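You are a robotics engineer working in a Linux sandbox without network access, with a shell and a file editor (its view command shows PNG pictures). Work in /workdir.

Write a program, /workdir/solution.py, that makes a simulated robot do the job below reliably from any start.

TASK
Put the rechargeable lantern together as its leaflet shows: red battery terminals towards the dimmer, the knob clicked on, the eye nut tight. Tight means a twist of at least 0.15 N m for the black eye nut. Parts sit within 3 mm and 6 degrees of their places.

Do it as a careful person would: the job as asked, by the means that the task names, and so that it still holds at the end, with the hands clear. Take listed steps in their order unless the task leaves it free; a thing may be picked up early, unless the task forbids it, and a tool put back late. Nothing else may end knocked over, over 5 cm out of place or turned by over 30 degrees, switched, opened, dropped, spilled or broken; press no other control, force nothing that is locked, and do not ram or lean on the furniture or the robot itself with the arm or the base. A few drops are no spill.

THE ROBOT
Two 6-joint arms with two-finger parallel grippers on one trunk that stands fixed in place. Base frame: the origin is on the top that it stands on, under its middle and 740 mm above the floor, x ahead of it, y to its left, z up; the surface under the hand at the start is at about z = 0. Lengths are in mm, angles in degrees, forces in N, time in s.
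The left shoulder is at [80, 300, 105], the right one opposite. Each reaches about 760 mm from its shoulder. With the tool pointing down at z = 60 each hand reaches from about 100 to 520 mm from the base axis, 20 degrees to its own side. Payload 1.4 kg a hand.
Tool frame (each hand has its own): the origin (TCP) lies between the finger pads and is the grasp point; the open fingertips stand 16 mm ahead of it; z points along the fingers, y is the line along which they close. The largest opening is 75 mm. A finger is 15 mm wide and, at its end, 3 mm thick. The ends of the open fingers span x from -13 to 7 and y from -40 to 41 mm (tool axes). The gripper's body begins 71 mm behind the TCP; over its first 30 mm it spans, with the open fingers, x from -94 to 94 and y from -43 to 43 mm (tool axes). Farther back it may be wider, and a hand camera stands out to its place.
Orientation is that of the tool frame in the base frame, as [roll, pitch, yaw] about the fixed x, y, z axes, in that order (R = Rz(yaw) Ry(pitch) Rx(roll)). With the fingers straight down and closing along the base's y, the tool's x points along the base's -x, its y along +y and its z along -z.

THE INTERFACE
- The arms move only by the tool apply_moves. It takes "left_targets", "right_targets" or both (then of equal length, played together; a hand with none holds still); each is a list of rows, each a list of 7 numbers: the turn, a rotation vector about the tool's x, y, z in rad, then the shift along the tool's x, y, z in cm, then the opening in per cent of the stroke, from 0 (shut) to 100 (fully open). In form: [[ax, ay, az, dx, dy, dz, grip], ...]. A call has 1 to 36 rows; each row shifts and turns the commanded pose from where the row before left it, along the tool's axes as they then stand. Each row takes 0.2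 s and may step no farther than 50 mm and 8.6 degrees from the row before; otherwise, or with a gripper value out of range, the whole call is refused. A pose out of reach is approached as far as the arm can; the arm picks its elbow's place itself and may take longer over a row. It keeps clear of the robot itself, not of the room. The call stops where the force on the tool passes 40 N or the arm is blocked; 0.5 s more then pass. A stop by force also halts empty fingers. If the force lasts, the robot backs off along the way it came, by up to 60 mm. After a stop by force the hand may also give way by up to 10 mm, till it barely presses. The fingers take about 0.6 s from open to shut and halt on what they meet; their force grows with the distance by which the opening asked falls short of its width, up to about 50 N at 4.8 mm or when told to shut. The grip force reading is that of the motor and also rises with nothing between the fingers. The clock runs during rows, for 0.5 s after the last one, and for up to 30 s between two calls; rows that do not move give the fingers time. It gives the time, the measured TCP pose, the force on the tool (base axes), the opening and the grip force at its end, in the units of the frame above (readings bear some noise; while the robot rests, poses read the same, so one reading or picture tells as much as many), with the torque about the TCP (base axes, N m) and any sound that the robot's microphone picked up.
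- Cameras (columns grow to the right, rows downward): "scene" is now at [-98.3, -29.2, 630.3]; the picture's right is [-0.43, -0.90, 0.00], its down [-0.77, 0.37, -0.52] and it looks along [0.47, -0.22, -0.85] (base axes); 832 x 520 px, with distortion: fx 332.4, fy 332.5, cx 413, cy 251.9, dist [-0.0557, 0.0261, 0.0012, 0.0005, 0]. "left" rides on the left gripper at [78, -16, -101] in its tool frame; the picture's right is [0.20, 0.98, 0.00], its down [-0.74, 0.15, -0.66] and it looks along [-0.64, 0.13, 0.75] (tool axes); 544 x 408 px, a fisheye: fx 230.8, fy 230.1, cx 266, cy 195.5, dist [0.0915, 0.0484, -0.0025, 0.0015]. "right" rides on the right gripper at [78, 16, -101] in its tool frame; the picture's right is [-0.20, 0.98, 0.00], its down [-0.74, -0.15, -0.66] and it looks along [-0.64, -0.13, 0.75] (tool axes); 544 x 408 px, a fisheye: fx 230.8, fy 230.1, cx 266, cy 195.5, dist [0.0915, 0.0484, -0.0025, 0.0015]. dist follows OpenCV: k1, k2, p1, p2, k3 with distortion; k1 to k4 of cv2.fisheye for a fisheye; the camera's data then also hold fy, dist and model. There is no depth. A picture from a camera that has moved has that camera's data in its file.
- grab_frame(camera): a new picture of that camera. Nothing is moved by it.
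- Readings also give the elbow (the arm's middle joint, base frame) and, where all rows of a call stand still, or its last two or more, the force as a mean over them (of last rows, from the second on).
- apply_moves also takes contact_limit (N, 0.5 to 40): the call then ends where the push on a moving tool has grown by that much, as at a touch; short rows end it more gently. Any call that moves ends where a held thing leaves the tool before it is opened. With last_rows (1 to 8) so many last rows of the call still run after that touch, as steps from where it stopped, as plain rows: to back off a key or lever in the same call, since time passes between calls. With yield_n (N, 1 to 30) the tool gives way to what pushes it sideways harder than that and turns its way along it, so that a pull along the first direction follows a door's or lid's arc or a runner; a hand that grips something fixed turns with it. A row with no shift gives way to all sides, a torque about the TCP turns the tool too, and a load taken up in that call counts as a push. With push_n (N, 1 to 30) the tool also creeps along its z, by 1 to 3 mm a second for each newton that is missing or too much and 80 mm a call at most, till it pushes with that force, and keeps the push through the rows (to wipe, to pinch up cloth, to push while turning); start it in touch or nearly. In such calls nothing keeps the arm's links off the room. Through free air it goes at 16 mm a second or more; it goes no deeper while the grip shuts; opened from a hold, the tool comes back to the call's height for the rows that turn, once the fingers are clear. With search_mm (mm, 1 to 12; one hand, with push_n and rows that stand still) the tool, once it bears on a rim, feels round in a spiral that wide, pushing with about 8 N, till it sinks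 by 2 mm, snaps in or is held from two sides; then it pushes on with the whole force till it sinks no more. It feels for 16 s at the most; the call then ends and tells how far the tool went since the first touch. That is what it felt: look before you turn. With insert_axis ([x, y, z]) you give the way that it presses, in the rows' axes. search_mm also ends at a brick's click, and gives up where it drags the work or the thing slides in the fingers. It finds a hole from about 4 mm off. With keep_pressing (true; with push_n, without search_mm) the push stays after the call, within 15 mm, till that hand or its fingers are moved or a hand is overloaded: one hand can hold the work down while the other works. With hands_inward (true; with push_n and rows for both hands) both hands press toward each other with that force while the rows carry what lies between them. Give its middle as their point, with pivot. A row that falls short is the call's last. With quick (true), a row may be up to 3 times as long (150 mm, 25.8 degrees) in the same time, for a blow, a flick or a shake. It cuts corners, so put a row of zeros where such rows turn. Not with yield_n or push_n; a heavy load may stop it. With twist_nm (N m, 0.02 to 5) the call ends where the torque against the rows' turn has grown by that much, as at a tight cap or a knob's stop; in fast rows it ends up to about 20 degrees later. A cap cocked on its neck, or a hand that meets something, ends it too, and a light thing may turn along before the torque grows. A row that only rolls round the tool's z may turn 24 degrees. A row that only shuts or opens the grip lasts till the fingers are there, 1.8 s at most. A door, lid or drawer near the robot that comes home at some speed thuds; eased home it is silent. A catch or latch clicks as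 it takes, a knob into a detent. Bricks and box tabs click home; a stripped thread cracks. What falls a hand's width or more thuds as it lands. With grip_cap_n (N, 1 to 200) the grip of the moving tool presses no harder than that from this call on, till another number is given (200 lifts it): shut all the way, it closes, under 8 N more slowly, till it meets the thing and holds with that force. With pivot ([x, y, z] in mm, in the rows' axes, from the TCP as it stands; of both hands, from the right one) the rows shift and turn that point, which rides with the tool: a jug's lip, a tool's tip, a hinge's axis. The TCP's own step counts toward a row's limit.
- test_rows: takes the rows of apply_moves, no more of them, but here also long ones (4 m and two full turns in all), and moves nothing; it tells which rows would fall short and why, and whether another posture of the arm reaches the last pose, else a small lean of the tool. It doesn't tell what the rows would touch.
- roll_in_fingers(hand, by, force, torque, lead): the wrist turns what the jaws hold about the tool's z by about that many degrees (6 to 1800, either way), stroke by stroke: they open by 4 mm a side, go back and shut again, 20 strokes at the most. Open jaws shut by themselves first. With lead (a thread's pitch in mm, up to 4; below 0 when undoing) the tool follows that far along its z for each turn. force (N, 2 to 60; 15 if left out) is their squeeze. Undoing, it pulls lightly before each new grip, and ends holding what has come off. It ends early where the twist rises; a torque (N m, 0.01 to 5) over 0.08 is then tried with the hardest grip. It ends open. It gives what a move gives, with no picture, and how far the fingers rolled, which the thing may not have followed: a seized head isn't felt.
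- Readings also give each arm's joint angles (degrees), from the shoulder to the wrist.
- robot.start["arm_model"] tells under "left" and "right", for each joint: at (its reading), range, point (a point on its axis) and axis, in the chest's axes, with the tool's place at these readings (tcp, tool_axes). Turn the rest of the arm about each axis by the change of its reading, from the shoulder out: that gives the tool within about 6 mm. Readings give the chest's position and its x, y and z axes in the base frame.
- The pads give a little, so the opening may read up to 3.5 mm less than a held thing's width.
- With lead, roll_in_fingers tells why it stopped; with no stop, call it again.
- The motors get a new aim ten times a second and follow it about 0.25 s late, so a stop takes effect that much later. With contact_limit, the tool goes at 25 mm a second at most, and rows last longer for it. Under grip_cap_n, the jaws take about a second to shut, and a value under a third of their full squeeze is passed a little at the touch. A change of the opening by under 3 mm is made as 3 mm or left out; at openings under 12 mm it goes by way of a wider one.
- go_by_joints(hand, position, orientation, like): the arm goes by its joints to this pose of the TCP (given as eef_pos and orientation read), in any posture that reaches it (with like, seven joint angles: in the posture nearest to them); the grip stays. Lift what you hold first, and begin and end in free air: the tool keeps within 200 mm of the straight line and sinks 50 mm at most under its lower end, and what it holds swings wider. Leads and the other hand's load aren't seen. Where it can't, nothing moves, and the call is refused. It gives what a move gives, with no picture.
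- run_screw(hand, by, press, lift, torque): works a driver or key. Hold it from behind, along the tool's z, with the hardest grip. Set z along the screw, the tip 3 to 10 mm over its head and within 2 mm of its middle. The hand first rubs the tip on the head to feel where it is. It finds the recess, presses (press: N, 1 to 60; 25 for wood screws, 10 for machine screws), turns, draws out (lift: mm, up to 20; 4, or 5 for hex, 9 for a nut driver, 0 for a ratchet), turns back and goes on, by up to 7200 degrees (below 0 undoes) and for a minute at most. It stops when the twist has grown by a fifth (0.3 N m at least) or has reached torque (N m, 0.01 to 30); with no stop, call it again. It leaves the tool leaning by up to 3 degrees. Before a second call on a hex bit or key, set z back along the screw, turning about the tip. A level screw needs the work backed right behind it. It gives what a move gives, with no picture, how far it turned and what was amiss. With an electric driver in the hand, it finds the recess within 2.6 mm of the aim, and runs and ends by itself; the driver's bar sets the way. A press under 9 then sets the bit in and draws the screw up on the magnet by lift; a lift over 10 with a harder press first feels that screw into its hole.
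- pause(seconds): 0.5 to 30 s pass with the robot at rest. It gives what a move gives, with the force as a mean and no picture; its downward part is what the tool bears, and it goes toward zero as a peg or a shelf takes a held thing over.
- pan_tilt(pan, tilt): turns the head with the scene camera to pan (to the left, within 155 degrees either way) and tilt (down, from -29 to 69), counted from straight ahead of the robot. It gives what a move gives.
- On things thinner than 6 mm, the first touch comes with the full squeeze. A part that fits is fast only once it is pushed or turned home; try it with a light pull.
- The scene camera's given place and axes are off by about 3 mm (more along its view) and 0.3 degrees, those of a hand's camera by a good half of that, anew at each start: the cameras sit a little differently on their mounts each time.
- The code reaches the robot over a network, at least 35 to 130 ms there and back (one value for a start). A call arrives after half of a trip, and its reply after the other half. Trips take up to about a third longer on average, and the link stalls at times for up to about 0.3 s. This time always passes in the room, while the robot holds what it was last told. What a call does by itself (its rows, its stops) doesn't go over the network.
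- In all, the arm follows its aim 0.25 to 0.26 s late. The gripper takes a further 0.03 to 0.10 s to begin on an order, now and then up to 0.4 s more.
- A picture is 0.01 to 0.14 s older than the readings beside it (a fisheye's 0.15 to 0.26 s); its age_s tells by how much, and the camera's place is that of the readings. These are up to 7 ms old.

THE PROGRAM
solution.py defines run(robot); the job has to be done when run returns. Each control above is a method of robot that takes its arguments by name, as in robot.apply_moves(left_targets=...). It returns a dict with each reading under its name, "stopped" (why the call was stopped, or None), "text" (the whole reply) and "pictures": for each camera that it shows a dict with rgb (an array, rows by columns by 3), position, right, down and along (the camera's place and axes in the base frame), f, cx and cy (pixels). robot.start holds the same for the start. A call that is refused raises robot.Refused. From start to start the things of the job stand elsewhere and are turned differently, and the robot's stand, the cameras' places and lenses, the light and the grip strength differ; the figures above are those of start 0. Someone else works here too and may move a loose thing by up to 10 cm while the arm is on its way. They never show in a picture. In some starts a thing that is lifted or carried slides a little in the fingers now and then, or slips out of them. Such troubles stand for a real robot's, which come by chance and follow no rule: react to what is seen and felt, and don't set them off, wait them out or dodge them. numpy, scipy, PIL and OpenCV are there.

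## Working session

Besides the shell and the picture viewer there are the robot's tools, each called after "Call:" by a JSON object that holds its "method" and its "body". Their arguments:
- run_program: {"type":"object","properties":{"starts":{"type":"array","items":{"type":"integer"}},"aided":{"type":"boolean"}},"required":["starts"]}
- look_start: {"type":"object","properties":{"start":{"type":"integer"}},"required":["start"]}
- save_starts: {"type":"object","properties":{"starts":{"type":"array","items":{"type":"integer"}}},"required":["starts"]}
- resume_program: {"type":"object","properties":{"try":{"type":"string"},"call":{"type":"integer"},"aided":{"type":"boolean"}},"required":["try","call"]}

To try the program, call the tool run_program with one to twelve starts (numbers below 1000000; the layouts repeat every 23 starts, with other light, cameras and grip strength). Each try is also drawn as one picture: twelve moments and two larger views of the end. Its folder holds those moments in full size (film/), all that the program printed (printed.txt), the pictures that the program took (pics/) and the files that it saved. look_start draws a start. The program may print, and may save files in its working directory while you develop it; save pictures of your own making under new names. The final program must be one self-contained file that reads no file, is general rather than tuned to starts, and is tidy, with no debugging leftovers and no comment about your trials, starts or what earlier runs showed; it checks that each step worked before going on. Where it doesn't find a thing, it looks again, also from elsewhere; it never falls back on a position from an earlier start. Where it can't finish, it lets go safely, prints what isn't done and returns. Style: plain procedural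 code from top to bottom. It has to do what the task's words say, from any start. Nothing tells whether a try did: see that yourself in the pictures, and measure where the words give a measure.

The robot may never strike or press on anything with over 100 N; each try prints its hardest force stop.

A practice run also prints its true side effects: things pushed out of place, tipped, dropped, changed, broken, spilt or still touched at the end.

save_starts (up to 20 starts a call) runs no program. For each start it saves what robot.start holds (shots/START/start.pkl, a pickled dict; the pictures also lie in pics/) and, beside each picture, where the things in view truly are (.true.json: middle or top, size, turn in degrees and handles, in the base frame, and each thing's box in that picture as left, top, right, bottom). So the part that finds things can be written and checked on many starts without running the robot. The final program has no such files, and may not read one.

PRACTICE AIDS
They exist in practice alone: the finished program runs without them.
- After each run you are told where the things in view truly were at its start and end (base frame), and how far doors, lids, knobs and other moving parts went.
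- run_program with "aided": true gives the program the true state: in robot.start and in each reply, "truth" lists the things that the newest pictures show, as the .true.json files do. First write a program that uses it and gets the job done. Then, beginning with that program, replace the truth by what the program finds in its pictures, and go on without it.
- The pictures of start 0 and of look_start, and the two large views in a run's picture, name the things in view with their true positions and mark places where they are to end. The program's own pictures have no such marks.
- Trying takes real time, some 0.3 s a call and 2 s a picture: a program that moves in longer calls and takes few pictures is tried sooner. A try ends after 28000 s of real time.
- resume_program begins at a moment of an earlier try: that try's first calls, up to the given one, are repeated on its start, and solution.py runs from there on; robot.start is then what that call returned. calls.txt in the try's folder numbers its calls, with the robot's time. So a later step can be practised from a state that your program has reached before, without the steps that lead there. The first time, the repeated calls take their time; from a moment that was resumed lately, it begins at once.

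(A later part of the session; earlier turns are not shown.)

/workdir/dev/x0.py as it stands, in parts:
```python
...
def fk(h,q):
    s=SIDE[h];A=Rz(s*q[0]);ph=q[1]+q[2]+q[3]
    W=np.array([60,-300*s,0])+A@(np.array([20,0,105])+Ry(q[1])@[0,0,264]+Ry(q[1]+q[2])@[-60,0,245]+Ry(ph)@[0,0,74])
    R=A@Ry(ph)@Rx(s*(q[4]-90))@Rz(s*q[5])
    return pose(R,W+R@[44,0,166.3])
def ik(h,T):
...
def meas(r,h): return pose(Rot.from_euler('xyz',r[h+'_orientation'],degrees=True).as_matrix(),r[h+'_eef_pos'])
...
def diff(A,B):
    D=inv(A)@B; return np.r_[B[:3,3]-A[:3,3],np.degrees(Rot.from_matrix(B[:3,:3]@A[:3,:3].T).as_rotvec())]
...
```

```bash
cd /workdir/dev; python3 - <<'EOF'
from x0 import *
def jac(h,q):
    T=fk(h,q);return np.array([diff(T,fk(h,q+np.eye(6)[i]*.01))*np.r_[[1e-3]*3,[np.pi/180]*3]/np.radians(.01) for i in range(6)]).T
for s in (4,2):
    D=pickle.load(open(f'/workdir/runs/009_start{s}/d.pkl','rb'));A=[];B=[]
    for tag,C,r in D:
        M=meas(r,'right');q=ik('right',M);lag=ik('right',C)-q;tau=jac('right',q).T@np.r_[r.get('right_mean force',r['right_ft_force']),r['right_torque']]
        if tag!='free' and s==4 and not tag.startswith('200 ') : print(tag,diff(C,M).round(1),np.round(r['right_mean force'],1),lag.round(1),r['right_finger_gap'])
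        if not tag.startswith('200'): A.append(np.radians(lag));B.append(tau)
    A=np.array(A);B=np.array(B)
    print('K',[(-(A[:,i]@B[:,i])/(A[:,i]@A[:,i])).round(1) for i in range(6)])
    F=[(ik('right',C)-ik('right',meas(r,'right')),ik('right',meas(r,'right'))) for tag,C,r in D if tag=='free']
    lag=np.array([f[0] for f in F])[1:];dq=np.diff([f[1] for f in F],axis=0)
    for sg in (1,-1): print(sg,[f'{lag[sg*dq[:,i]>.3,i].mean():.2f}+-{lag[sg*dq[:,i]>.3,i].std():.2f}' for i in range(6)])
EOF
```

```text
180 30 [ 1.  -0.6  2.3 -0.1 -0.3 -0.1] [-0.1  0.4  1.5] [ 0.1  0.3  0.4 -0.3 -0.1 -0. ] 6.4
180 22 [ 1.6 -0.6  2.6 -0.1 -0.4 -0.1] [ 0.1 -0.1  1.3] [ 0.1  0.3  0.4 -0.3 -0.  -0. ] 6.4
180 18 [ 1.2 -0.3  2.9 -0.1 -0.4 -0.1] [ 0.1 -0.   1.7] [ 0.   0.4  0.4 -0.4 -0.  -0.1] 6.4
180 15 [ 1.7 -0.4  2.5 -0.1 -0.3 -0.1] [ 0.  -0.3  1.7] [ 0.   0.2  0.5 -0.4 -0.1 -0.1] 6.4
180 12 [ 1.5 -0.3  3.4 -0.1 -0.4 -0.1] [-0.2 -0.3  3.1] [ 0.   0.5  0.5 -0.6 -0.  -0.1] 6.4
180 9 [ 1.5 -0.4  6.3 -0.1 -0.4 -0.1] [ 0.1 -0.1  4.8] [ 0.   0.8  0.9 -1.3 -0.  -0.1] 6.4
180 6 [ 1.5 -0.4  9.2 -0.1 -0.4 -0.1] [0.2 0.2 7.7] [ 0.   1.1  1.3 -2.1 -0.  -0.1] 6.4
180 3 [ 1.5 -0.4 12.  -0.1 -0.4 -0.1] [ 0.2  0.1 11.3] [ 0.   1.5  1.7 -2.8 -0.  -0.1] 6.4
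180 0 [ 1.6 -0.4 14.9 -0.1 -0.4 -0.1] [-0.   0.3 14.2] [ 0.   1.8  2.1 -3.6 -0.  -0.1] 6.4
180 -4 [ 1.7 -0.4 18.8 -0.1 -0.4 -0.1] [ 0.1  0.3 18.7] [ 0.   2.3  2.7 -4.6 -0.  -0.1] 6.4
180 -8 [ 1.7 -0.5 22.6 -0.1 -0.4 -0.1] [ 0.2  0.6 23.1] [ 0.1  2.9  3.2 -5.6 -0.  -0. ] 6.4
180 -12 [ 1.5 -0.5 26.3 -0.1 -0.3 -0.1] [ 0.1  0.2 26.1] [ 0.   3.3  3.7 -6.7 -0.1 -0.1] 6.4
180 -16 [-0.7  0.  28.2 -0.   0.4  0. ] [-0.3  0.2 28.5] [-0.   3.5  3.9 -7.8 -0.1 -0. ] 6.4
180 -20 [-1.5  0.  31.4  0.   0.5 -0.1] [-0.9  0.4 33.1] [ 0.   4.   4.2 -8.8 -0.1 -0.1] 6.4
180 -10 [ 1.2 -0.6 24.3 -0.1 -0.3 -0.1] [ 0.6 -0.  26.4] [ 0.1  3.1  3.4 -6.2 -0.1 -0. ] 6.4
180 0 [ 1.2 -0.6 14.8 -0.1 -0.4 -0.1] [ 0.9 -0.2 16.2] [ 0.1  1.9  2.  -3.5 -0.  -0. ] 6.4
180 10 [ 1.7 -0.4  5.4 -0.1 -0.4 -0.1] [-0.5 -0.3  5.9] [ 0.   0.6  0.8 -1.1 -0.  -0.1] 6.4
180 20 [-2.9  0.1 -3.8  0.   0.7 -0.1] [-0.6 -0.1 -1.5] [ 0.  -0.5 -0.6  0.4 -0.1 -0.1] 6.4
180 30 [-2.6  0.1 -3.7  0.   0.8 -0.1] [-0.3 -0.1 -1.8] [ 0.  -0.6 -0.5  0.3 -0.1 -0.1] 6.4
90 30 [-0.6 -2.1  2.3 -0.7 -0.3  0.2] [-0.7 -0.1  1.4] [ 0.2  0.6  0.1 -0.1 -0.4  0.2] 6.4
90 22 [-1.  -1.8  3.5 -0.7 -0.3  0.2] [-0.4  0.3  1.6] [ 0.2  0.8  0.1 -0.3 -0.4  0.3] 6.4
90 18 [-0.5 -2.6  4.2 -0.8 -0.4  0.2] [-0.9 -0.1  2.7] [ 0.2  0.8  0.3 -0.4 -0.4  0.3] 6.4
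90 15 [-0.4 -2.6  7.  -0.8 -0.4  0.2] [ 0.2 -2.6  4.3] [ 0.2  1.1  0.6 -1.  -0.4  0.3] 6.7
90 12 [-0.3 -2.6  9.8 -0.8 -0.4  0.2] [-0.3 -1.9  5.7] [ 0.2  1.4  0.9 -1.6 -0.4  0.3] 6.7
90 9 [-0.2 -2.6 12.5 -0.7 -0.5  0. ] [ 0.2 -2.7  7.4] [ 0.3  1.8  1.  -2.  -0.2  0.3] 6.7
90 6 [ 0.1 -2.9 15.2 -0.7 -0.6  0. ] [ 0.  -3.1  9. ] [ 0.3  2.   1.3 -2.5 -0.2  0.3] 6.7
90 3 [ 0.1 -3.1 18.1 -0.5 -0.9 -0.3] [-0.2 -3.4 10.5] [ 0.6  2.4  1.4 -2.9  0.2  0.3] 6.7
90 0 [ 0.3 -3.4 21.1 -0.5 -0.9 -0.3] [-0.8 -3.8 12.5] [ 0.6  2.7  1.7 -3.5  0.2  0.3] 6.7
90 -4 [ 0.3 -3.5 24.9 -0.3 -1.  -0.6] [-1.8 -3.9 14.5] [ 0.7  3.1  2.  -4.3  0.4  0.3] 6.7
90 -8 [ 0.3 -3.7 28.8 -0.  -1.1 -0.8] [-2.5 -4.5 16.5] [ 0.9  3.5  2.3 -5.1  0.7  0.3] 6.7
90 -12 [ 0.3 -3.7 32.6  0.1 -1.2 -1. ] [-2.3 -6.2 19.6] [ 1.   4.   2.5 -5.8  0.8  0.3] 6.7
90 -16 [ 0.1 -3.6 36.1  0.3 -1.2 -1.1] [-2.9 -6.6 21.2] [ 1.1  4.3  2.8 -6.6  1.   0.4] 6.7
90 -20 [-0.4 -3.4 40.   0.8 -1.3 -1.4] [-2.9 -8.  23.3] [ 1.4  4.7  2.9 -7.4  1.4  0.4] 6.7
90 -10 [ 0.1 -4.  30.7  0.8 -1.5 -1.5] [-2.2 -7.9 18.5] [ 1.4  3.5  2.4 -5.5  1.5  0.5] 6.7
90 0 [ 0.1 -3.8 21.1  0.8 -1.4 -1.4] [-1.3 -6.4 13. ] [ 1.4  2.3  1.6 -3.7  1.5  0.4] 6.7
90 10 [-0.3 -2.7 11.8  0.5 -1.  -1.1] [-1.1 -4.4  7.2] [ 1.   1.4  0.8 -1.9  1.   0.3] 6.7
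90 20 [-0.3 -2.2  2.3  0.2 -0.7 -0.5] [-0.7 -2.4  1.9] [ 0.7  0.3  0.  -0.1  0.6  0.4] 6.4
90 30 [-1.5  2.4 -2.8  0.9  0.1 -0.2] [-0.1 -0.2 -1.5] [ 0.1 -0.4 -0.7  0.3  0.6  0.2] 6.4
K [np.float64(70.1), np.float64(63.9), np.float64(75.3), np.float64(10.9), np.float64(5.6), np.float64(5.0)]
1 ['0.11+-0.13', '-0.13+-0.11', '0.39+-0.19', '0.36+-0.22', '0.04+-0.18', '0.12+-0.14']
-1 ['-0.43+-0.13', '-1.42+-0.26', '-0.48+-0.30', '-0.27+-0.20', '-0.75+-0.16', '-0.49+-0.12']
K [np.float64(58.4), np.float64(63.9), np.float64(67.8), np.float64(9.9), np.float64(3.8), np.float64(4.3)]
1 ['0.13+-0.12', '0.14+-0.24', '0.17+-0.45', '0.71+-0.27', '0.01+-0.09', '0.20+-0.18']
-1 ['-0.45+-0.17', '-1.13+-0.33', '-0.89+-0.57', '-0.23+-0.37', '-0.78+-0.16', '-0.58+-0.17']
```

```bash
cd /workdir; ls -la . dev runs; wc -l dev/*.py; cat dev/x0.py
```

```text
.:
total 40
drwxr-xr-x  8 agent agent 4096 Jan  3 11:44 .
drwxr-xr-x 22 root  root  4096 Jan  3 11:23 ..
drwxr-xr-x  2 agent agent 4096 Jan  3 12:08 dev
drwxr-xr-x  2 agent agent 4096 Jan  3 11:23 pics
drwxr-xr-x 10 agent agent 4096 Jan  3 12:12 runs
drwxr-xr-x 25 agent agent 4096 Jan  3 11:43 shots
-rw-r--r--  1 agent agent 5473 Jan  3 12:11 solution.py
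drwxr-xr-x  3 agent agent 4096 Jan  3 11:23 start0
drwxr-xr-x  2 agent agent 4096 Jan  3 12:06 tmp

dev:
total 52
drwxr-xr-x 2 agent agent 4096 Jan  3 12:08 .
drwxr-xr-x 8 agent agent 4096 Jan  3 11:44 ..
-rw-r--r-- 1 agent agent 1133 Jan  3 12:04 c1.py
-rw-r--r-- 1 agent agent 2026 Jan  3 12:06 c2.py
-rw-r--r-- 1 agent agent 1368 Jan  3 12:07 c3.py
-rw-r--r-- 1 agent agent 3930 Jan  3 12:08 c4.py
-rw-r--r-- 1 agent agent  913 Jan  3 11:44 kin.py
-rw-r--r-- 1 agent agent 1220 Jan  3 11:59 mont.py
-rw-r--r-- 1 agent agent 9709 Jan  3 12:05 v0.py
-rw-r--r-- 1 agent agent 4605 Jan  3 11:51 x0.py

runs:
total 40
drwxr-xr-x 10 agent agent 4096 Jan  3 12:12 .
drwxr-xr-x  8 agent agent 4096 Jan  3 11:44 ..
drwxr-xr-x  3 agent agent 4096 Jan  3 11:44 003_start4
drwxr-xr-x  4 agent agent 4096 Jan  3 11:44 004_start4
drwxr-xr-x  4 agent agent 4096 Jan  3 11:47 005_start4
drwxr-xr-x  4 agent agent 4096 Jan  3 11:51 006_start4
drwxr-xr-x  4 agent agent 4096 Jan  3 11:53 007_start4
drwxr-xr-x  4 agent agent 4096 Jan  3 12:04 008_start4
drwxr-xr-x  4 agent agent 4096 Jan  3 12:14 009_start2
drwxr-xr-x  4 agent agent 4096 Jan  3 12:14 009_start4
   14 dev/c1.py
   24 dev/c2.py
   23 dev/c3.py
   39 dev/c4.py
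   23 dev/kin.py
   21 dev/mont.py
  130 dev/v0.py
   85 dev/x0.py
  359 total
import numpy as np, pickle, math
from scipy.spatial.transform import Rotation as Rot
np.set_printoptions(precision=2,suppress=True,linewidth=160)
SIDE={'right':1,'left':-1}
def Rx(a):
    c,s=math.cos(math.radians(a)),math.sin(math.radians(a)); return np.array([[1,0,0],[0,c,-s],[0,s,c]])
def Ry(a):
    c,s=math.cos(math.radians(a)),math.sin(math.radians(a)); return np.array([[c,0,s],[0,1,0],[-s,0,c]])
def Rz(a):
    c,s=math.cos(math.radians(a)),math.sin(math.radians(a)); return np.array([[c,-s,0],[s,c,0],[0,0,1]])
def pose(R,p):
    T=np.eye(4);T[:3,:3]=R;T[:3,3]=p;return T
inv=np.linalg.inv
LO=np.array([-148,-88,2,-88,2,-118.]);HI=np.array([173,118,175,88,178,118.])
def fk(h,q):
    s=SIDE[h];A=Rz(s*q[0]);ph=q[1]+q[2]+q[3]
    W=np.array([60,-300*s,0])+A@(np.array([20,0,105])+Ry(q[1])@[0,0,264]+Ry(q[1]+q[2])@[-60,0,245]+Ry(ph)@[0,0,74])
    R=A@Ry(ph)@Rx(s*(q[4]-90))@Rz(s*q[5])
    return pose(R,W+R@[44,0,166.3])
def ik(h,T):
    s=SIDE[h];R=T[:3,:3];W=T[:3,3]-R@[44,0,166.3]-[60,-300*s,105]
    a=math.degrees(math.atan2(W[1],W[0]));M=Rz(-a)@R
    b=math.degrees(math.asin(-M[1,2]));ph=math.degrees(math.atan2(M[0,2],M[2,2]))%360;c=math.degrees(math.atan2(M[1,0],M[1,1]))
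    x=math.hypot(W[0],W[1])-20-74*math.sin(math.radians(ph));z=W[2]-74*math.cos(math.radians(ph))
    L1,L2=264,math.hypot(60,245);d=math.hypot(x,z)
    k=(d*d-L1*L1-L2*L2)/(2*L1*L2)
    if abs(k)>1:return None
    e=math.acos(k);q2=math.degrees(math.atan2(x,z)-math.atan2(L2*math.sin(e),L1+L2*math.cos(e)));q3=math.degrees(e+math.atan2(60,245))
    return np.array([s*a,q2,q3,ph-q2-q3,90+s*b,s*c])
def margin(q): return -99 if q is None else min((q-LO).min(),(HI-q).min())
def down(yaw,tilt=0):
    "tool x points to azimuth yaw; tilt>0 raises tool x (camera side up)"
    return Rz(yaw+180)@Ry(180)@Ry(tilt)
def meas(r,h): return pose(Rot.from_euler('xyz',r[h+'_orientation'],degrees=True).as_matrix(),r[h+'_eef_pos'])
def joints(r,h): return np.array(r[h+'_joint angles'])[[0,1,3,4,5,6]]
def diff(A,B):
    D=inv(A)@B; return np.r_[B[:3,3]-A[:3,3],np.degrees(Rot.from_matrix(B[:3,:3]@A[:3,:3].T).as_rotvec())]
S={}
def init(robot):
    S['robot']=robot;S['r']=robot.start
    for h in SIDE: S[h]=meas(robot.start,h);S[h+'g']=robot.start[h+'_finger_gap']/.75
def play(h,Ts,g=None,**kw):
    if g is not None:S[h+'g']=g
    rows=[];C=S[h]
    for T in Ts:
        D=inv(C)@T;rows.append([*map(float,Rot.from_matrix(D[:3,:3]).as_rotvec()),*map(float,D[:3,3]/10),float(min(100,S[h+'g']))]);C=T
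    for i in range(0,len(rows),36):
        r=S['robot'].apply_moves(**{h+'_targets':rows[i:i+36]},**kw);S['r']=r
        for l in r['text'].split('\n'):
            if 'reach' in l or ('stop' in l and 'so far' not in l) or 'sound' in l: print('!!',l)
    S[h]=C
    return r
def line(h,T,mm=30,deg=7,still=1,**kw):
    C=S[h];d=diff(C,T);n=max(1,int(np.ceil(max(np.linalg.norm(d[:3])/mm,np.linalg.norm(d[3:])/deg))))
    Ts=[pose(Rot.from_rotvec(np.radians(d[3:])*i/n).as_matrix()@C[:3,:3],C[:3,3]+d[:3]*i/n) for i in range(1,n+1)]
    return play(h,Ts+[T]*still,**kw)
def jmove(h,q,still=1,**kw):
    q0=ik(h,S[h]);q=np.array(q,float);n=1
    while True:
        Ts=[fk(h,q0+(q-q0)*i/n) for i in range(n+1)]
        ds=[diff(a,b) for a,b in zip(Ts,Ts[1:])]
        if max(np.linalg.norm(d[:3]) for d in ds)<40 and max(np.linalg.norm(d[3:]) for d in ds)<8:break
        n+=1
    return play(h,Ts[1:]+[Ts[-1]]*still,**kw)
def grab(c): return S['robot'].grab_frame(camera=c)['pictures'][c]
def project(p,X):
    X=np.asarray(X,float);d=X-p['position'];x,y,z=d@p['right'],d@p['down'],d@p['along'];k=p['dist']
    if p['model']=='fisheye':
        r=np.hypot(x,y)+1e-9;t=np.arctan2(r,z);t2=t*t;s=t*(1+t2*(k[0]+t2*(k[1]+t2*(k[2]+t2*k[3]))))/r;u,v=x*s,y*s
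    else:
        a,b=x/z,y/z;r2=a*a+b*b;s=1+r2*(k[0]+r2*(k[1]+r2*k[4]));u=a*s+2*k[2]*a*b+k[3]*(r2+2*a*a);v=b*s+k[2]*(r2+2*b*b)+2*k[3]*a*b
    return np.stack([u*p['f']+p['cx'],v*p['fy']+p['cy']],-1)
LOG=[]
def shot(c,tag,**kw):
    r=S['robot'].grab_frame(camera=c);p=dict(r['pictures'][c])
    LOG.append(dict(tag=tag,cam=c,pic=p,truth=r.get('truth'),read={k:v for k,v in S['r'].items() if k not in('pictures','truth')},**kw))
    pickle.dump(LOG,open('log.pkl','wb'));return p
def best(h,Ts):
    q0=ik(h,S[h]);c=[(min(margin(ik(h,T)),8)-np.abs(ik(h,T)-q0).max()/100,i) for i,T in enumerate(Ts) if margin(ik(h,T))>1]
    return Ts[max(c)[1]] if c else None
def over(h,T):
    "go by a high posture"
    q0=ik(h,S[h]);q1=ik(h,T)
    def up(q): return np.array([q[0],min(q[1],10),75,60,90,q[5]*.5])
    jmove(h,up(q0),still=0);jmove(h,up(q1),still=0);jmove(h,q1,still=2)
```

```bash
cd /workdir; cat dev/v0.py; cat dev/mont.py
```

```text
import sys; sys.path.insert(0,'/workdir/dev')
from mont import *
from scipy.ndimage import map_coordinates, gaussian_filter1d
PAINT=dict(table=(90,125,92),red=(190,40,35),darkred=(110,18,15),floor=(135,25,22),white=(215,205,195),blue=(40,75,150),darkblue=(22,48,100),black=(25,25,25),green=(45,115,55),
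  steel=(125,125,118),chrome=(175,175,165),yellow=(220,170,30),ochre=(165,120,10),glass=(115,135,120),rim=(145,155,145),hole=(25,15,15),finger=(55,53,50),bright=(240,45,45),dull=(40,55,42),grey=(90,85,80))
NAMES=list(PAINT);RGB=np.array(list(PAINT.values()),float)
def lathe(prof,n=48,at=(0,0)):
    a=np.arange(n+1)*2*np.pi/n;c=np.c_[np.cos(a),np.sin(a)];c[-1]=c[0];F=[];K=[]
    for (r0,z0,k),(r1,z1,_) in zip(prof,prof[1:]):
        A=np.c_[c*r0+at,np.full(n+1,z0)];B=np.c_[c*r1+at,np.full(n+1,z1)]
        F.append(np.stack([A[:-1],A[1:],B[1:],B[:-1]],1));K+=[NAMES.index(k)]*n
    return np.concatenate(F),np.array(K)
def box(x,y,z,side,top):
    A=np.array([[x[0],y[0]],[x[1],y[0]],[x[1],y[1]],[x[0],y[1]]],float);L=np.c_[A,[z[0]]*4];U=np.c_[A,[z[1]]*4]
    return prism(L,U,side,top)
def prism(L,U,side,top):
    F=[[L[i],L[(i+1)%4],U[(i+1)%4],U[i]] for i in range(4)]+[U,L[::-1]]
    return np.array(F),np.array([NAMES.index(side)]*4+[NAMES.index(top),NAMES.index(side)])
def join(*P): return np.concatenate([p[0] for p in P]),np.concatenate([p[1] for p in P])
def moved(T,X): return X@T[:3,:3].T+T[:3,3]
def normals(F): return np.cross(F[:,2]-F[:,0],F[:,3]-F[:,1])
def links(F):
    key=np.round(F*50).astype(int);seen={};out=[]
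    for f in range(len(F)):
        for i in range(4):
            a,b=tuple(key[f,i]),tuple(key[f,(i+1)%4])
            if a==b:continue
            if (b,a) in seen: g,j=seen[b,a];out+=[(f,i,g),(g,j,f)]
            seen[a,b]=(f,i)
    return np.array(out)
def cast(F,D):
    n=normals(F);h=(n*F[:,0]).sum(1);idx=np.flatnonzero(h<0);G=F[idx]
    E=np.cross(G,np.roll(G,-1,1)).astype(np.float32);D32=D.astype(np.float32)
    ok=np.ones((len(D),len(G)),bool)
    for i in range(4): ok&=D32@E[:,i].T<=0
    i,j=np.nonzero(ok);t=h[idx][j]/np.minimum((n[idx][j]*D[i]).sum(1),-1e-9);o=np.argsort(-t)
    face=np.full(len(D),-1);depth=np.full(len(D),1e9);face[i[o]]=idx[j[o]];depth[i[o]]=t[o]
    return face,depth
def pix(p,X):
    q=dict(p,position=np.zeros(3),right=np.eye(3)[0],down=np.eye(3)[1],along=np.eye(3)[2]);return project(q,X)
def hand_mesh(gap):
    P=[box((-94,8),(-43,43),(-92,-64),'finger','finger'),lathe([(0,-170,'finger'),(30,-170,'finger'),(30,-90,'finger'),(0,-90,'finger')],12,(-44,0))]
    for s in (1,-1):
        secs=[(-72,-94,9,3,27),(-46,-47,9,2,27),(-10,-19,9,-.5,10),(15,-5,9,-.7,3.5)]
        R=[np.array([[x0,a,z],[x1,a,z],[x1,b,z],[x0,b,z]]) for z,x0,x1,y0,y1 in secs for a,b in [sorted((s*(gap/2+y0),s*(gap/2+y1)))]]
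        P+=[prism(a,b,'finger','finger') for a,b in zip(R,R[1:])]
    return join(*P)
def samples(p,M,Lk,T,others,step=3):
    F=moved(T,M[0]);K=M[1];front=(normals(F)*F[:,0]).sum(1)<0
    f,i,g=Lk.T;sel=front[f]&(~front[g]|(K[f]>K[g]));f,i=f[sel],i[sel]
    A,B=F[f,i],F[f,(i+1)%4];ln=np.linalg.norm(pix(p,A)-pix(p,B),axis=1)/step
    cum=np.r_[0,np.cumsum(ln)];s=np.arange(.5,cum[-1]);e=np.searchsorted(cum,s)-1;t=((s-cum[e])/ln[e])[:,None]
    X=A[e]*(1-t)+B[e]*t;uv=pix(p,X);d=pix(p,X+(B[e]-A[e])*1e-3)-uv;d/=np.linalg.norm(d,axis=1,keepdims=True);nrm=np.c_[-d[:,1],d[:,0]]
    FF=np.concatenate([F]+[o[0] for o in others]);KK=np.concatenate([K]+[o[1] for o in others]+[[0]])
    face,depth=cast(FF,unproject(p,np.r_[uv-.3*nrm,uv+.3*nrm,uv-1.2*nrm,uv+1.2*nrm]));face=face.reshape(4,-1);depth=depth.reshape(4,-1)
    k=KK[face];H,W=p['rgb'].shape[:2]
    ok=(abs(depth[0]-np.linalg.norm(X,axis=1))<3)&(k[0]==K[f[e]])&(k[0]!=k[1])&(k[2]==k[0])&(k[3]==k[1])&(uv.min(1)>4)&(uv[:,0]<W-5)&(uv[:,1]<H-5)&(k[1]!=NAMES.index('finger'))&(X[:,2]>0.25*np.linalg.norm(X,axis=1))
    return dict(f=f[e][ok],i=i[e][ok],t=t[ok],uv=uv[ok],n=nrm[ok],w=RGB[k[0][ok]]-RGB[k[1][ok]],k=k[:2,ok])
def points(M,s): return M[0][s['f'],s['i']]*(1-s['t'])+M[0][s['f'],(s['i']+1)%4]*s['t']
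def search(p,s,reach):
    o=np.arange(-reach-2,reach+2.01,.5);tg=np.c_[-s['n'][:,1],s['n'][:,0]];img=p['rgb'].astype(np.float32);prof=0
    for a in (-1,0,1):
        P=(s['uv'][:,None]+o[None,:,None]*s['n'][:,None]+a*tg[:,None]).astype(np.float32)
        prof=prof+cv2.remap(img,P[...,0],P[...,1],cv2.INTER_CUBIC,borderMode=cv2.BORDER_REPLICATE)/3
    w=s['w']/np.linalg.norm(s['w'],axis=1,keepdims=True)
    g=-gaussian_filter1d((prof*w[:,None]).sum(2),1.3,axis=1,order=1,mode='nearest')*2
    peak=(g>=np.roll(g,1,1))&(g>np.roll(g,-1,1))&(abs(o)<=reach)
    j=np.argmax(np.where(peak,g*np.exp(-.5*(o/reach)**2),0),1).clip(1,len(o)-2);r=np.arange(len(j))
    a,b,c=g[r,j-1],g[r,j],g[r,j+1]
    return o[j]+.5*np.clip(.5*(a-c)/np.minimum(a-2*b+c,-1e-6),-1,1),np.where(peak[r,j],b,0)
def twist(x): return pose(Rot.from_rotvec(np.radians(x[3:])).as_matrix(),x[:3])
def view_of(e):
    p=e['pic'];h=e['cam'];C=campose(p);H=inv(C)@meas(e['read'],h);m=hand_mesh(e['read'][h+'_finger_gap'])
    return p,C,[(moved(H,m[0]),m[1])]
def bundle(make,par,free,views,Ts,reaches=(8,5,3,2,2,1.5),sig=(20,20,20,5,5,5),psig=1.):
    par=dict(par);par0=dict(par);Ts=list(Ts);T0=list(Ts);Lk=links(make(par)[0]);nf=len(free)
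    for reach in reaches:
        M=make(par);Ms=[make(dict(par,**{k:par[k]+1e-3})) for k in free];A=[];b=[];Ss=[]
        for v,((p,C,oth),T) in enumerate(zip(views,Ts)):
            s=samples(p,M,Lk,T,oth,2);off,st=search(p,s,reach);X=points(M,s);J=np.zeros((len(X),nf+6*len(Ts)))
            for k in range(nf): J[:,k]=((pix(p,moved(T,points(Ms[k],s)))-s['uv'])*s['n']).sum(1)/1e-3
            for k in range(6): J[:,nf+6*v+k]=((pix(p,moved(T@twist(np.eye(6)[k]*1e-3),X))-s['uv'])*s['n']).sum(1)/1e-3
            A.append(J);b.append(np.c_[off,np.clip((st-1.5)/10,0,1)]);s['off']=off;s['st']=st;Ss.append(s)
        A=np.concatenate(A);b,w0=np.concatenate(b).T
        lam=np.r_[np.full(nf,1/psig**2 if reach<4 else 1e4),np.tile(1/np.array(sig,float)**2,len(Ts))]
        x0=np.r_[[par0[k]-par[k] for k in free],np.concatenate([diff(np.eye(4),inv(T)@t0) for T,t0 in zip(Ts,T0)])];x=np.zeros(len(lam))
        for it in range(10):
            c=max(.4,reach*.7**it);w=w0/(1+((b-A@x)/c)**2)**2/.5**2
            x=np.linalg.solve(A.T@(A*w[:,None])+np.diag(lam),A.T@(b*w)+lam*x0)
        for k,n in enumerate(free): par[n]+=x[k]
        Ts=[T@twist(x[nf+6*v:nf+6*v+6]) for v,T in enumerate(Ts)]
    return par,Ts,Ss
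def overlay(p,s,size=380,pad=8,gam=.7):
    lo,hi=s['uv'].min(0),s['uv'].max(0);c=(lo+hi)/2;half=(hi-lo).max()/2+pad;im=(255*(crop(p,c,half,size,False)/255.)**gam).astype(np.uint8)
    for uv,o,st in zip(s['uv'],s['off'],s['st']):
        a=(uv-c)*size/2/half+size/2;cv2.circle(im,tuple((a*4).astype(int)),4,(255,255,0) if abs(o)<.7 and st>2.5 else (0,255,255),-1,cv2.LINE_AA,2)
    return im[::-1,::-1].copy()
def rectify(p,T,z,half,size):
    g=(np.arange(size)-size/2)*2*half/size;X=np.stack([*np.meshgrid(g,-g),np.full((size,size),z)],-1);uv=pix(p,moved(T,X)).astype(np.float32)
    return cv2.remap(p['rgb'],uv[...,0],uv[...,1],cv2.INTER_CUBIC)
def truthT(t): return pose(Rz(t['yaw']),[t['centre'][0],t['centre'][1],0])
def ramp(x,a,b): return np.clip((x-a)/(b-a),0,1)
def classes(p):
    if 'cls' in p: return p['cls']
    a=p['rgb'].astype(np.float32);m=(a[...,1]>a[...,0]*1.1+3)&(a[...,1]>a[...,2]*1.1+3)
    a=a*(np.float32([100,127,97])/np.median(a[m],0));p['img']=a
    R,G,B=cv2.GaussianBlur(a,(0,0),.6).transpose(2,0,1);r=(R-G)/(R+G+12);y=(G-B)/(G+B+12);L=(R+G+B)/3
    red=ramp(r,.08,.3)*ramp(y,.5,.3);yellow=ramp(y,.22,.42)*ramp(r,-.06,.02)*ramp(r,.45,.3)*ramp(L,35,55);blue=ramp(y,0,-.18)*ramp(r,0,-.1)*ramp(L,12,25)
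    table=ramp((y-r)/2,.045,.095)*(1-yellow);plain=(1-red)*(1-yellow)*(1-blue)*(1-table)
    c=dict(red=red,yellow=yellow,blue=blue,table=table,black=ramp(L,70,35)*(1-red)*(1-blue)*(1-yellow)*np.maximum(1-table,ramp(L,40,25)),white=ramp(L,85,150)*(1-red)*(1-table)*(1-blue),steel=plain,
      green=ramp(-r,.15,.28)*ramp(y,.08,.18)*ramp(L,20,35),glass=ramp(y,.115,.07)*ramp(L,60,90)*(1-red)*(1-blue),hole=ramp(R,90,45))
    p['cls']=c;return c
LOOK=dict(darkred='red',floor='red',bright='red',darkblue='blue',chrome='white',ochre='yellow',rim='glass',grey='steel',finger='black',dull='table')
def search(p,s,reach):
    c=classes(p);o=np.arange(-reach-4,reach+4.01,.5);tg=np.c_[-s['n'][:,1],s['n'][:,0]];N=len(tg)
    if N==0: return np.zeros(0),np.zeros(0)
    P=np.concatenate([s['uv'][:,None]+o[None,:,None]*s['n'][:,None]+a*tg[:,None] for a in (-1,0,1)]).astype(np.float32)
    def along(img): return cv2.remap(img.astype(np.float32),P[...,0],P[...,1],cv2.INTER_CUBIC,borderMode=cv2.BORDER_REPLICATE).reshape(3,N,*([len(o)]+list(img.shape[2:]))).mean(0)
    rgb=along(p['img']);e=np.zeros((N,len(o)));look=np.array([[LOOK.get(NAMES[k],NAMES[k]) for k in row] for row in s['k']])
    same=look[0]==look[1];r=np.arange(N)
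    for n in set(look.ravel()):
        m=along(c[n]);e+=m*((look[0]==n)*1.-(look[1]==n)*(n!='table'))[:,None]
    e/=np.where(look[1]=='table',1,1.5)[:,None]
    w=s['w']/np.linalg.norm(s['w'],axis=1,keepdims=True);e[same]=(rgb*w[:,None]).sum(2)[same]/120
    g=-gaussian_filter1d(e,1.6,axis=1,order=1,mode='nearest')*2
    peak=(g>=np.roll(g,1,1))&(g>np.roll(g,-1,1))&(abs(o)<=reach+.5)
    j=np.argmax(np.where(peak,g*np.exp(-.5*(o/reach)**2),0),1).clip(7,len(o)-8);st=np.where(peak[r,j],g[r,j],0)
    w=rgb[r,j-4]-rgb[r,j+4];g=-gaussian_filter1d((rgb*w[:,None]).sum(2),1.2,axis=1,order=1,mode='nearest')
    j=j-3+np.argmax(g[r[:,None],j[:,None]+np.arange(-3,4)],1);a,b,c=g[r,j-1],g[r,j],g[r,j+1]
    return o[j]+.5*np.clip(.5*(a-c)/np.minimum(a-2*b+c,-1e-6),-1,1),st*60
import sys; sys.path.insert(0,'/workdir/dev')
from x0 import *
import cv2
def montage(ims,cols,path):
    h=max(i.shape[0] for i in ims);w=max(i.shape[1] for i in ims);rows=(len(ims)+cols-1)//cols
    M=np.zeros((rows*h,cols*w,3),np.uint8)
    for k,i in enumerate(ims): M[k//cols*h:k//cols*h+i.shape[0],k%cols*w:k%cols*w+i.shape[1]]=i
    cv2.imwrite(path,M[:,:,::-1])
def crop(p,uv,half,size,flip=True):
    s=size/(2*half);M=np.array([[s,0,size/2-s*uv[0]],[0,s,size/2-s*uv[1]]])
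    im=cv2.warpAffine(p['rgb'],M,(size,size),flags=cv2.INTER_CUBIC)
    return im[::-1,::-1].copy() if flip else im
def label(im,t):
    im=np.ascontiguousarray(im);cv2.putText(im,t,(4,16),cv2.FONT_HERSHEY_SIMPLEX,.5,(255,255,0),1,cv2.LINE_AA);return im
def unproject(p,uv):
    uv=np.asarray(uv,float);x=(uv[...,0]-p['cx'])/p['f'];y=(uv[...,1]-p['cy'])/p['fy'];k=p['dist']
    if p['model']=='fisheye':
        r=np.hypot(x,y)+1e-9;t=r.copy()
        for _ in range(20): t2=t*t;t=t-(t*(1+t2*(k[0]+t2*(k[1]+t2*(k[2]+t2*k[3]))))-r)/(1+t2*(3*k[0]+t2*(5*k[1]+t2*(7*k[2]+9*t2*k[3]))))
        return np.stack([np.sin(t)*x/r,np.sin(t)*y/r,np.cos(t)],-1)
def campose(p): return pose(np.array([p['right'],p['down'],p['along']]).T,p['position'])
```

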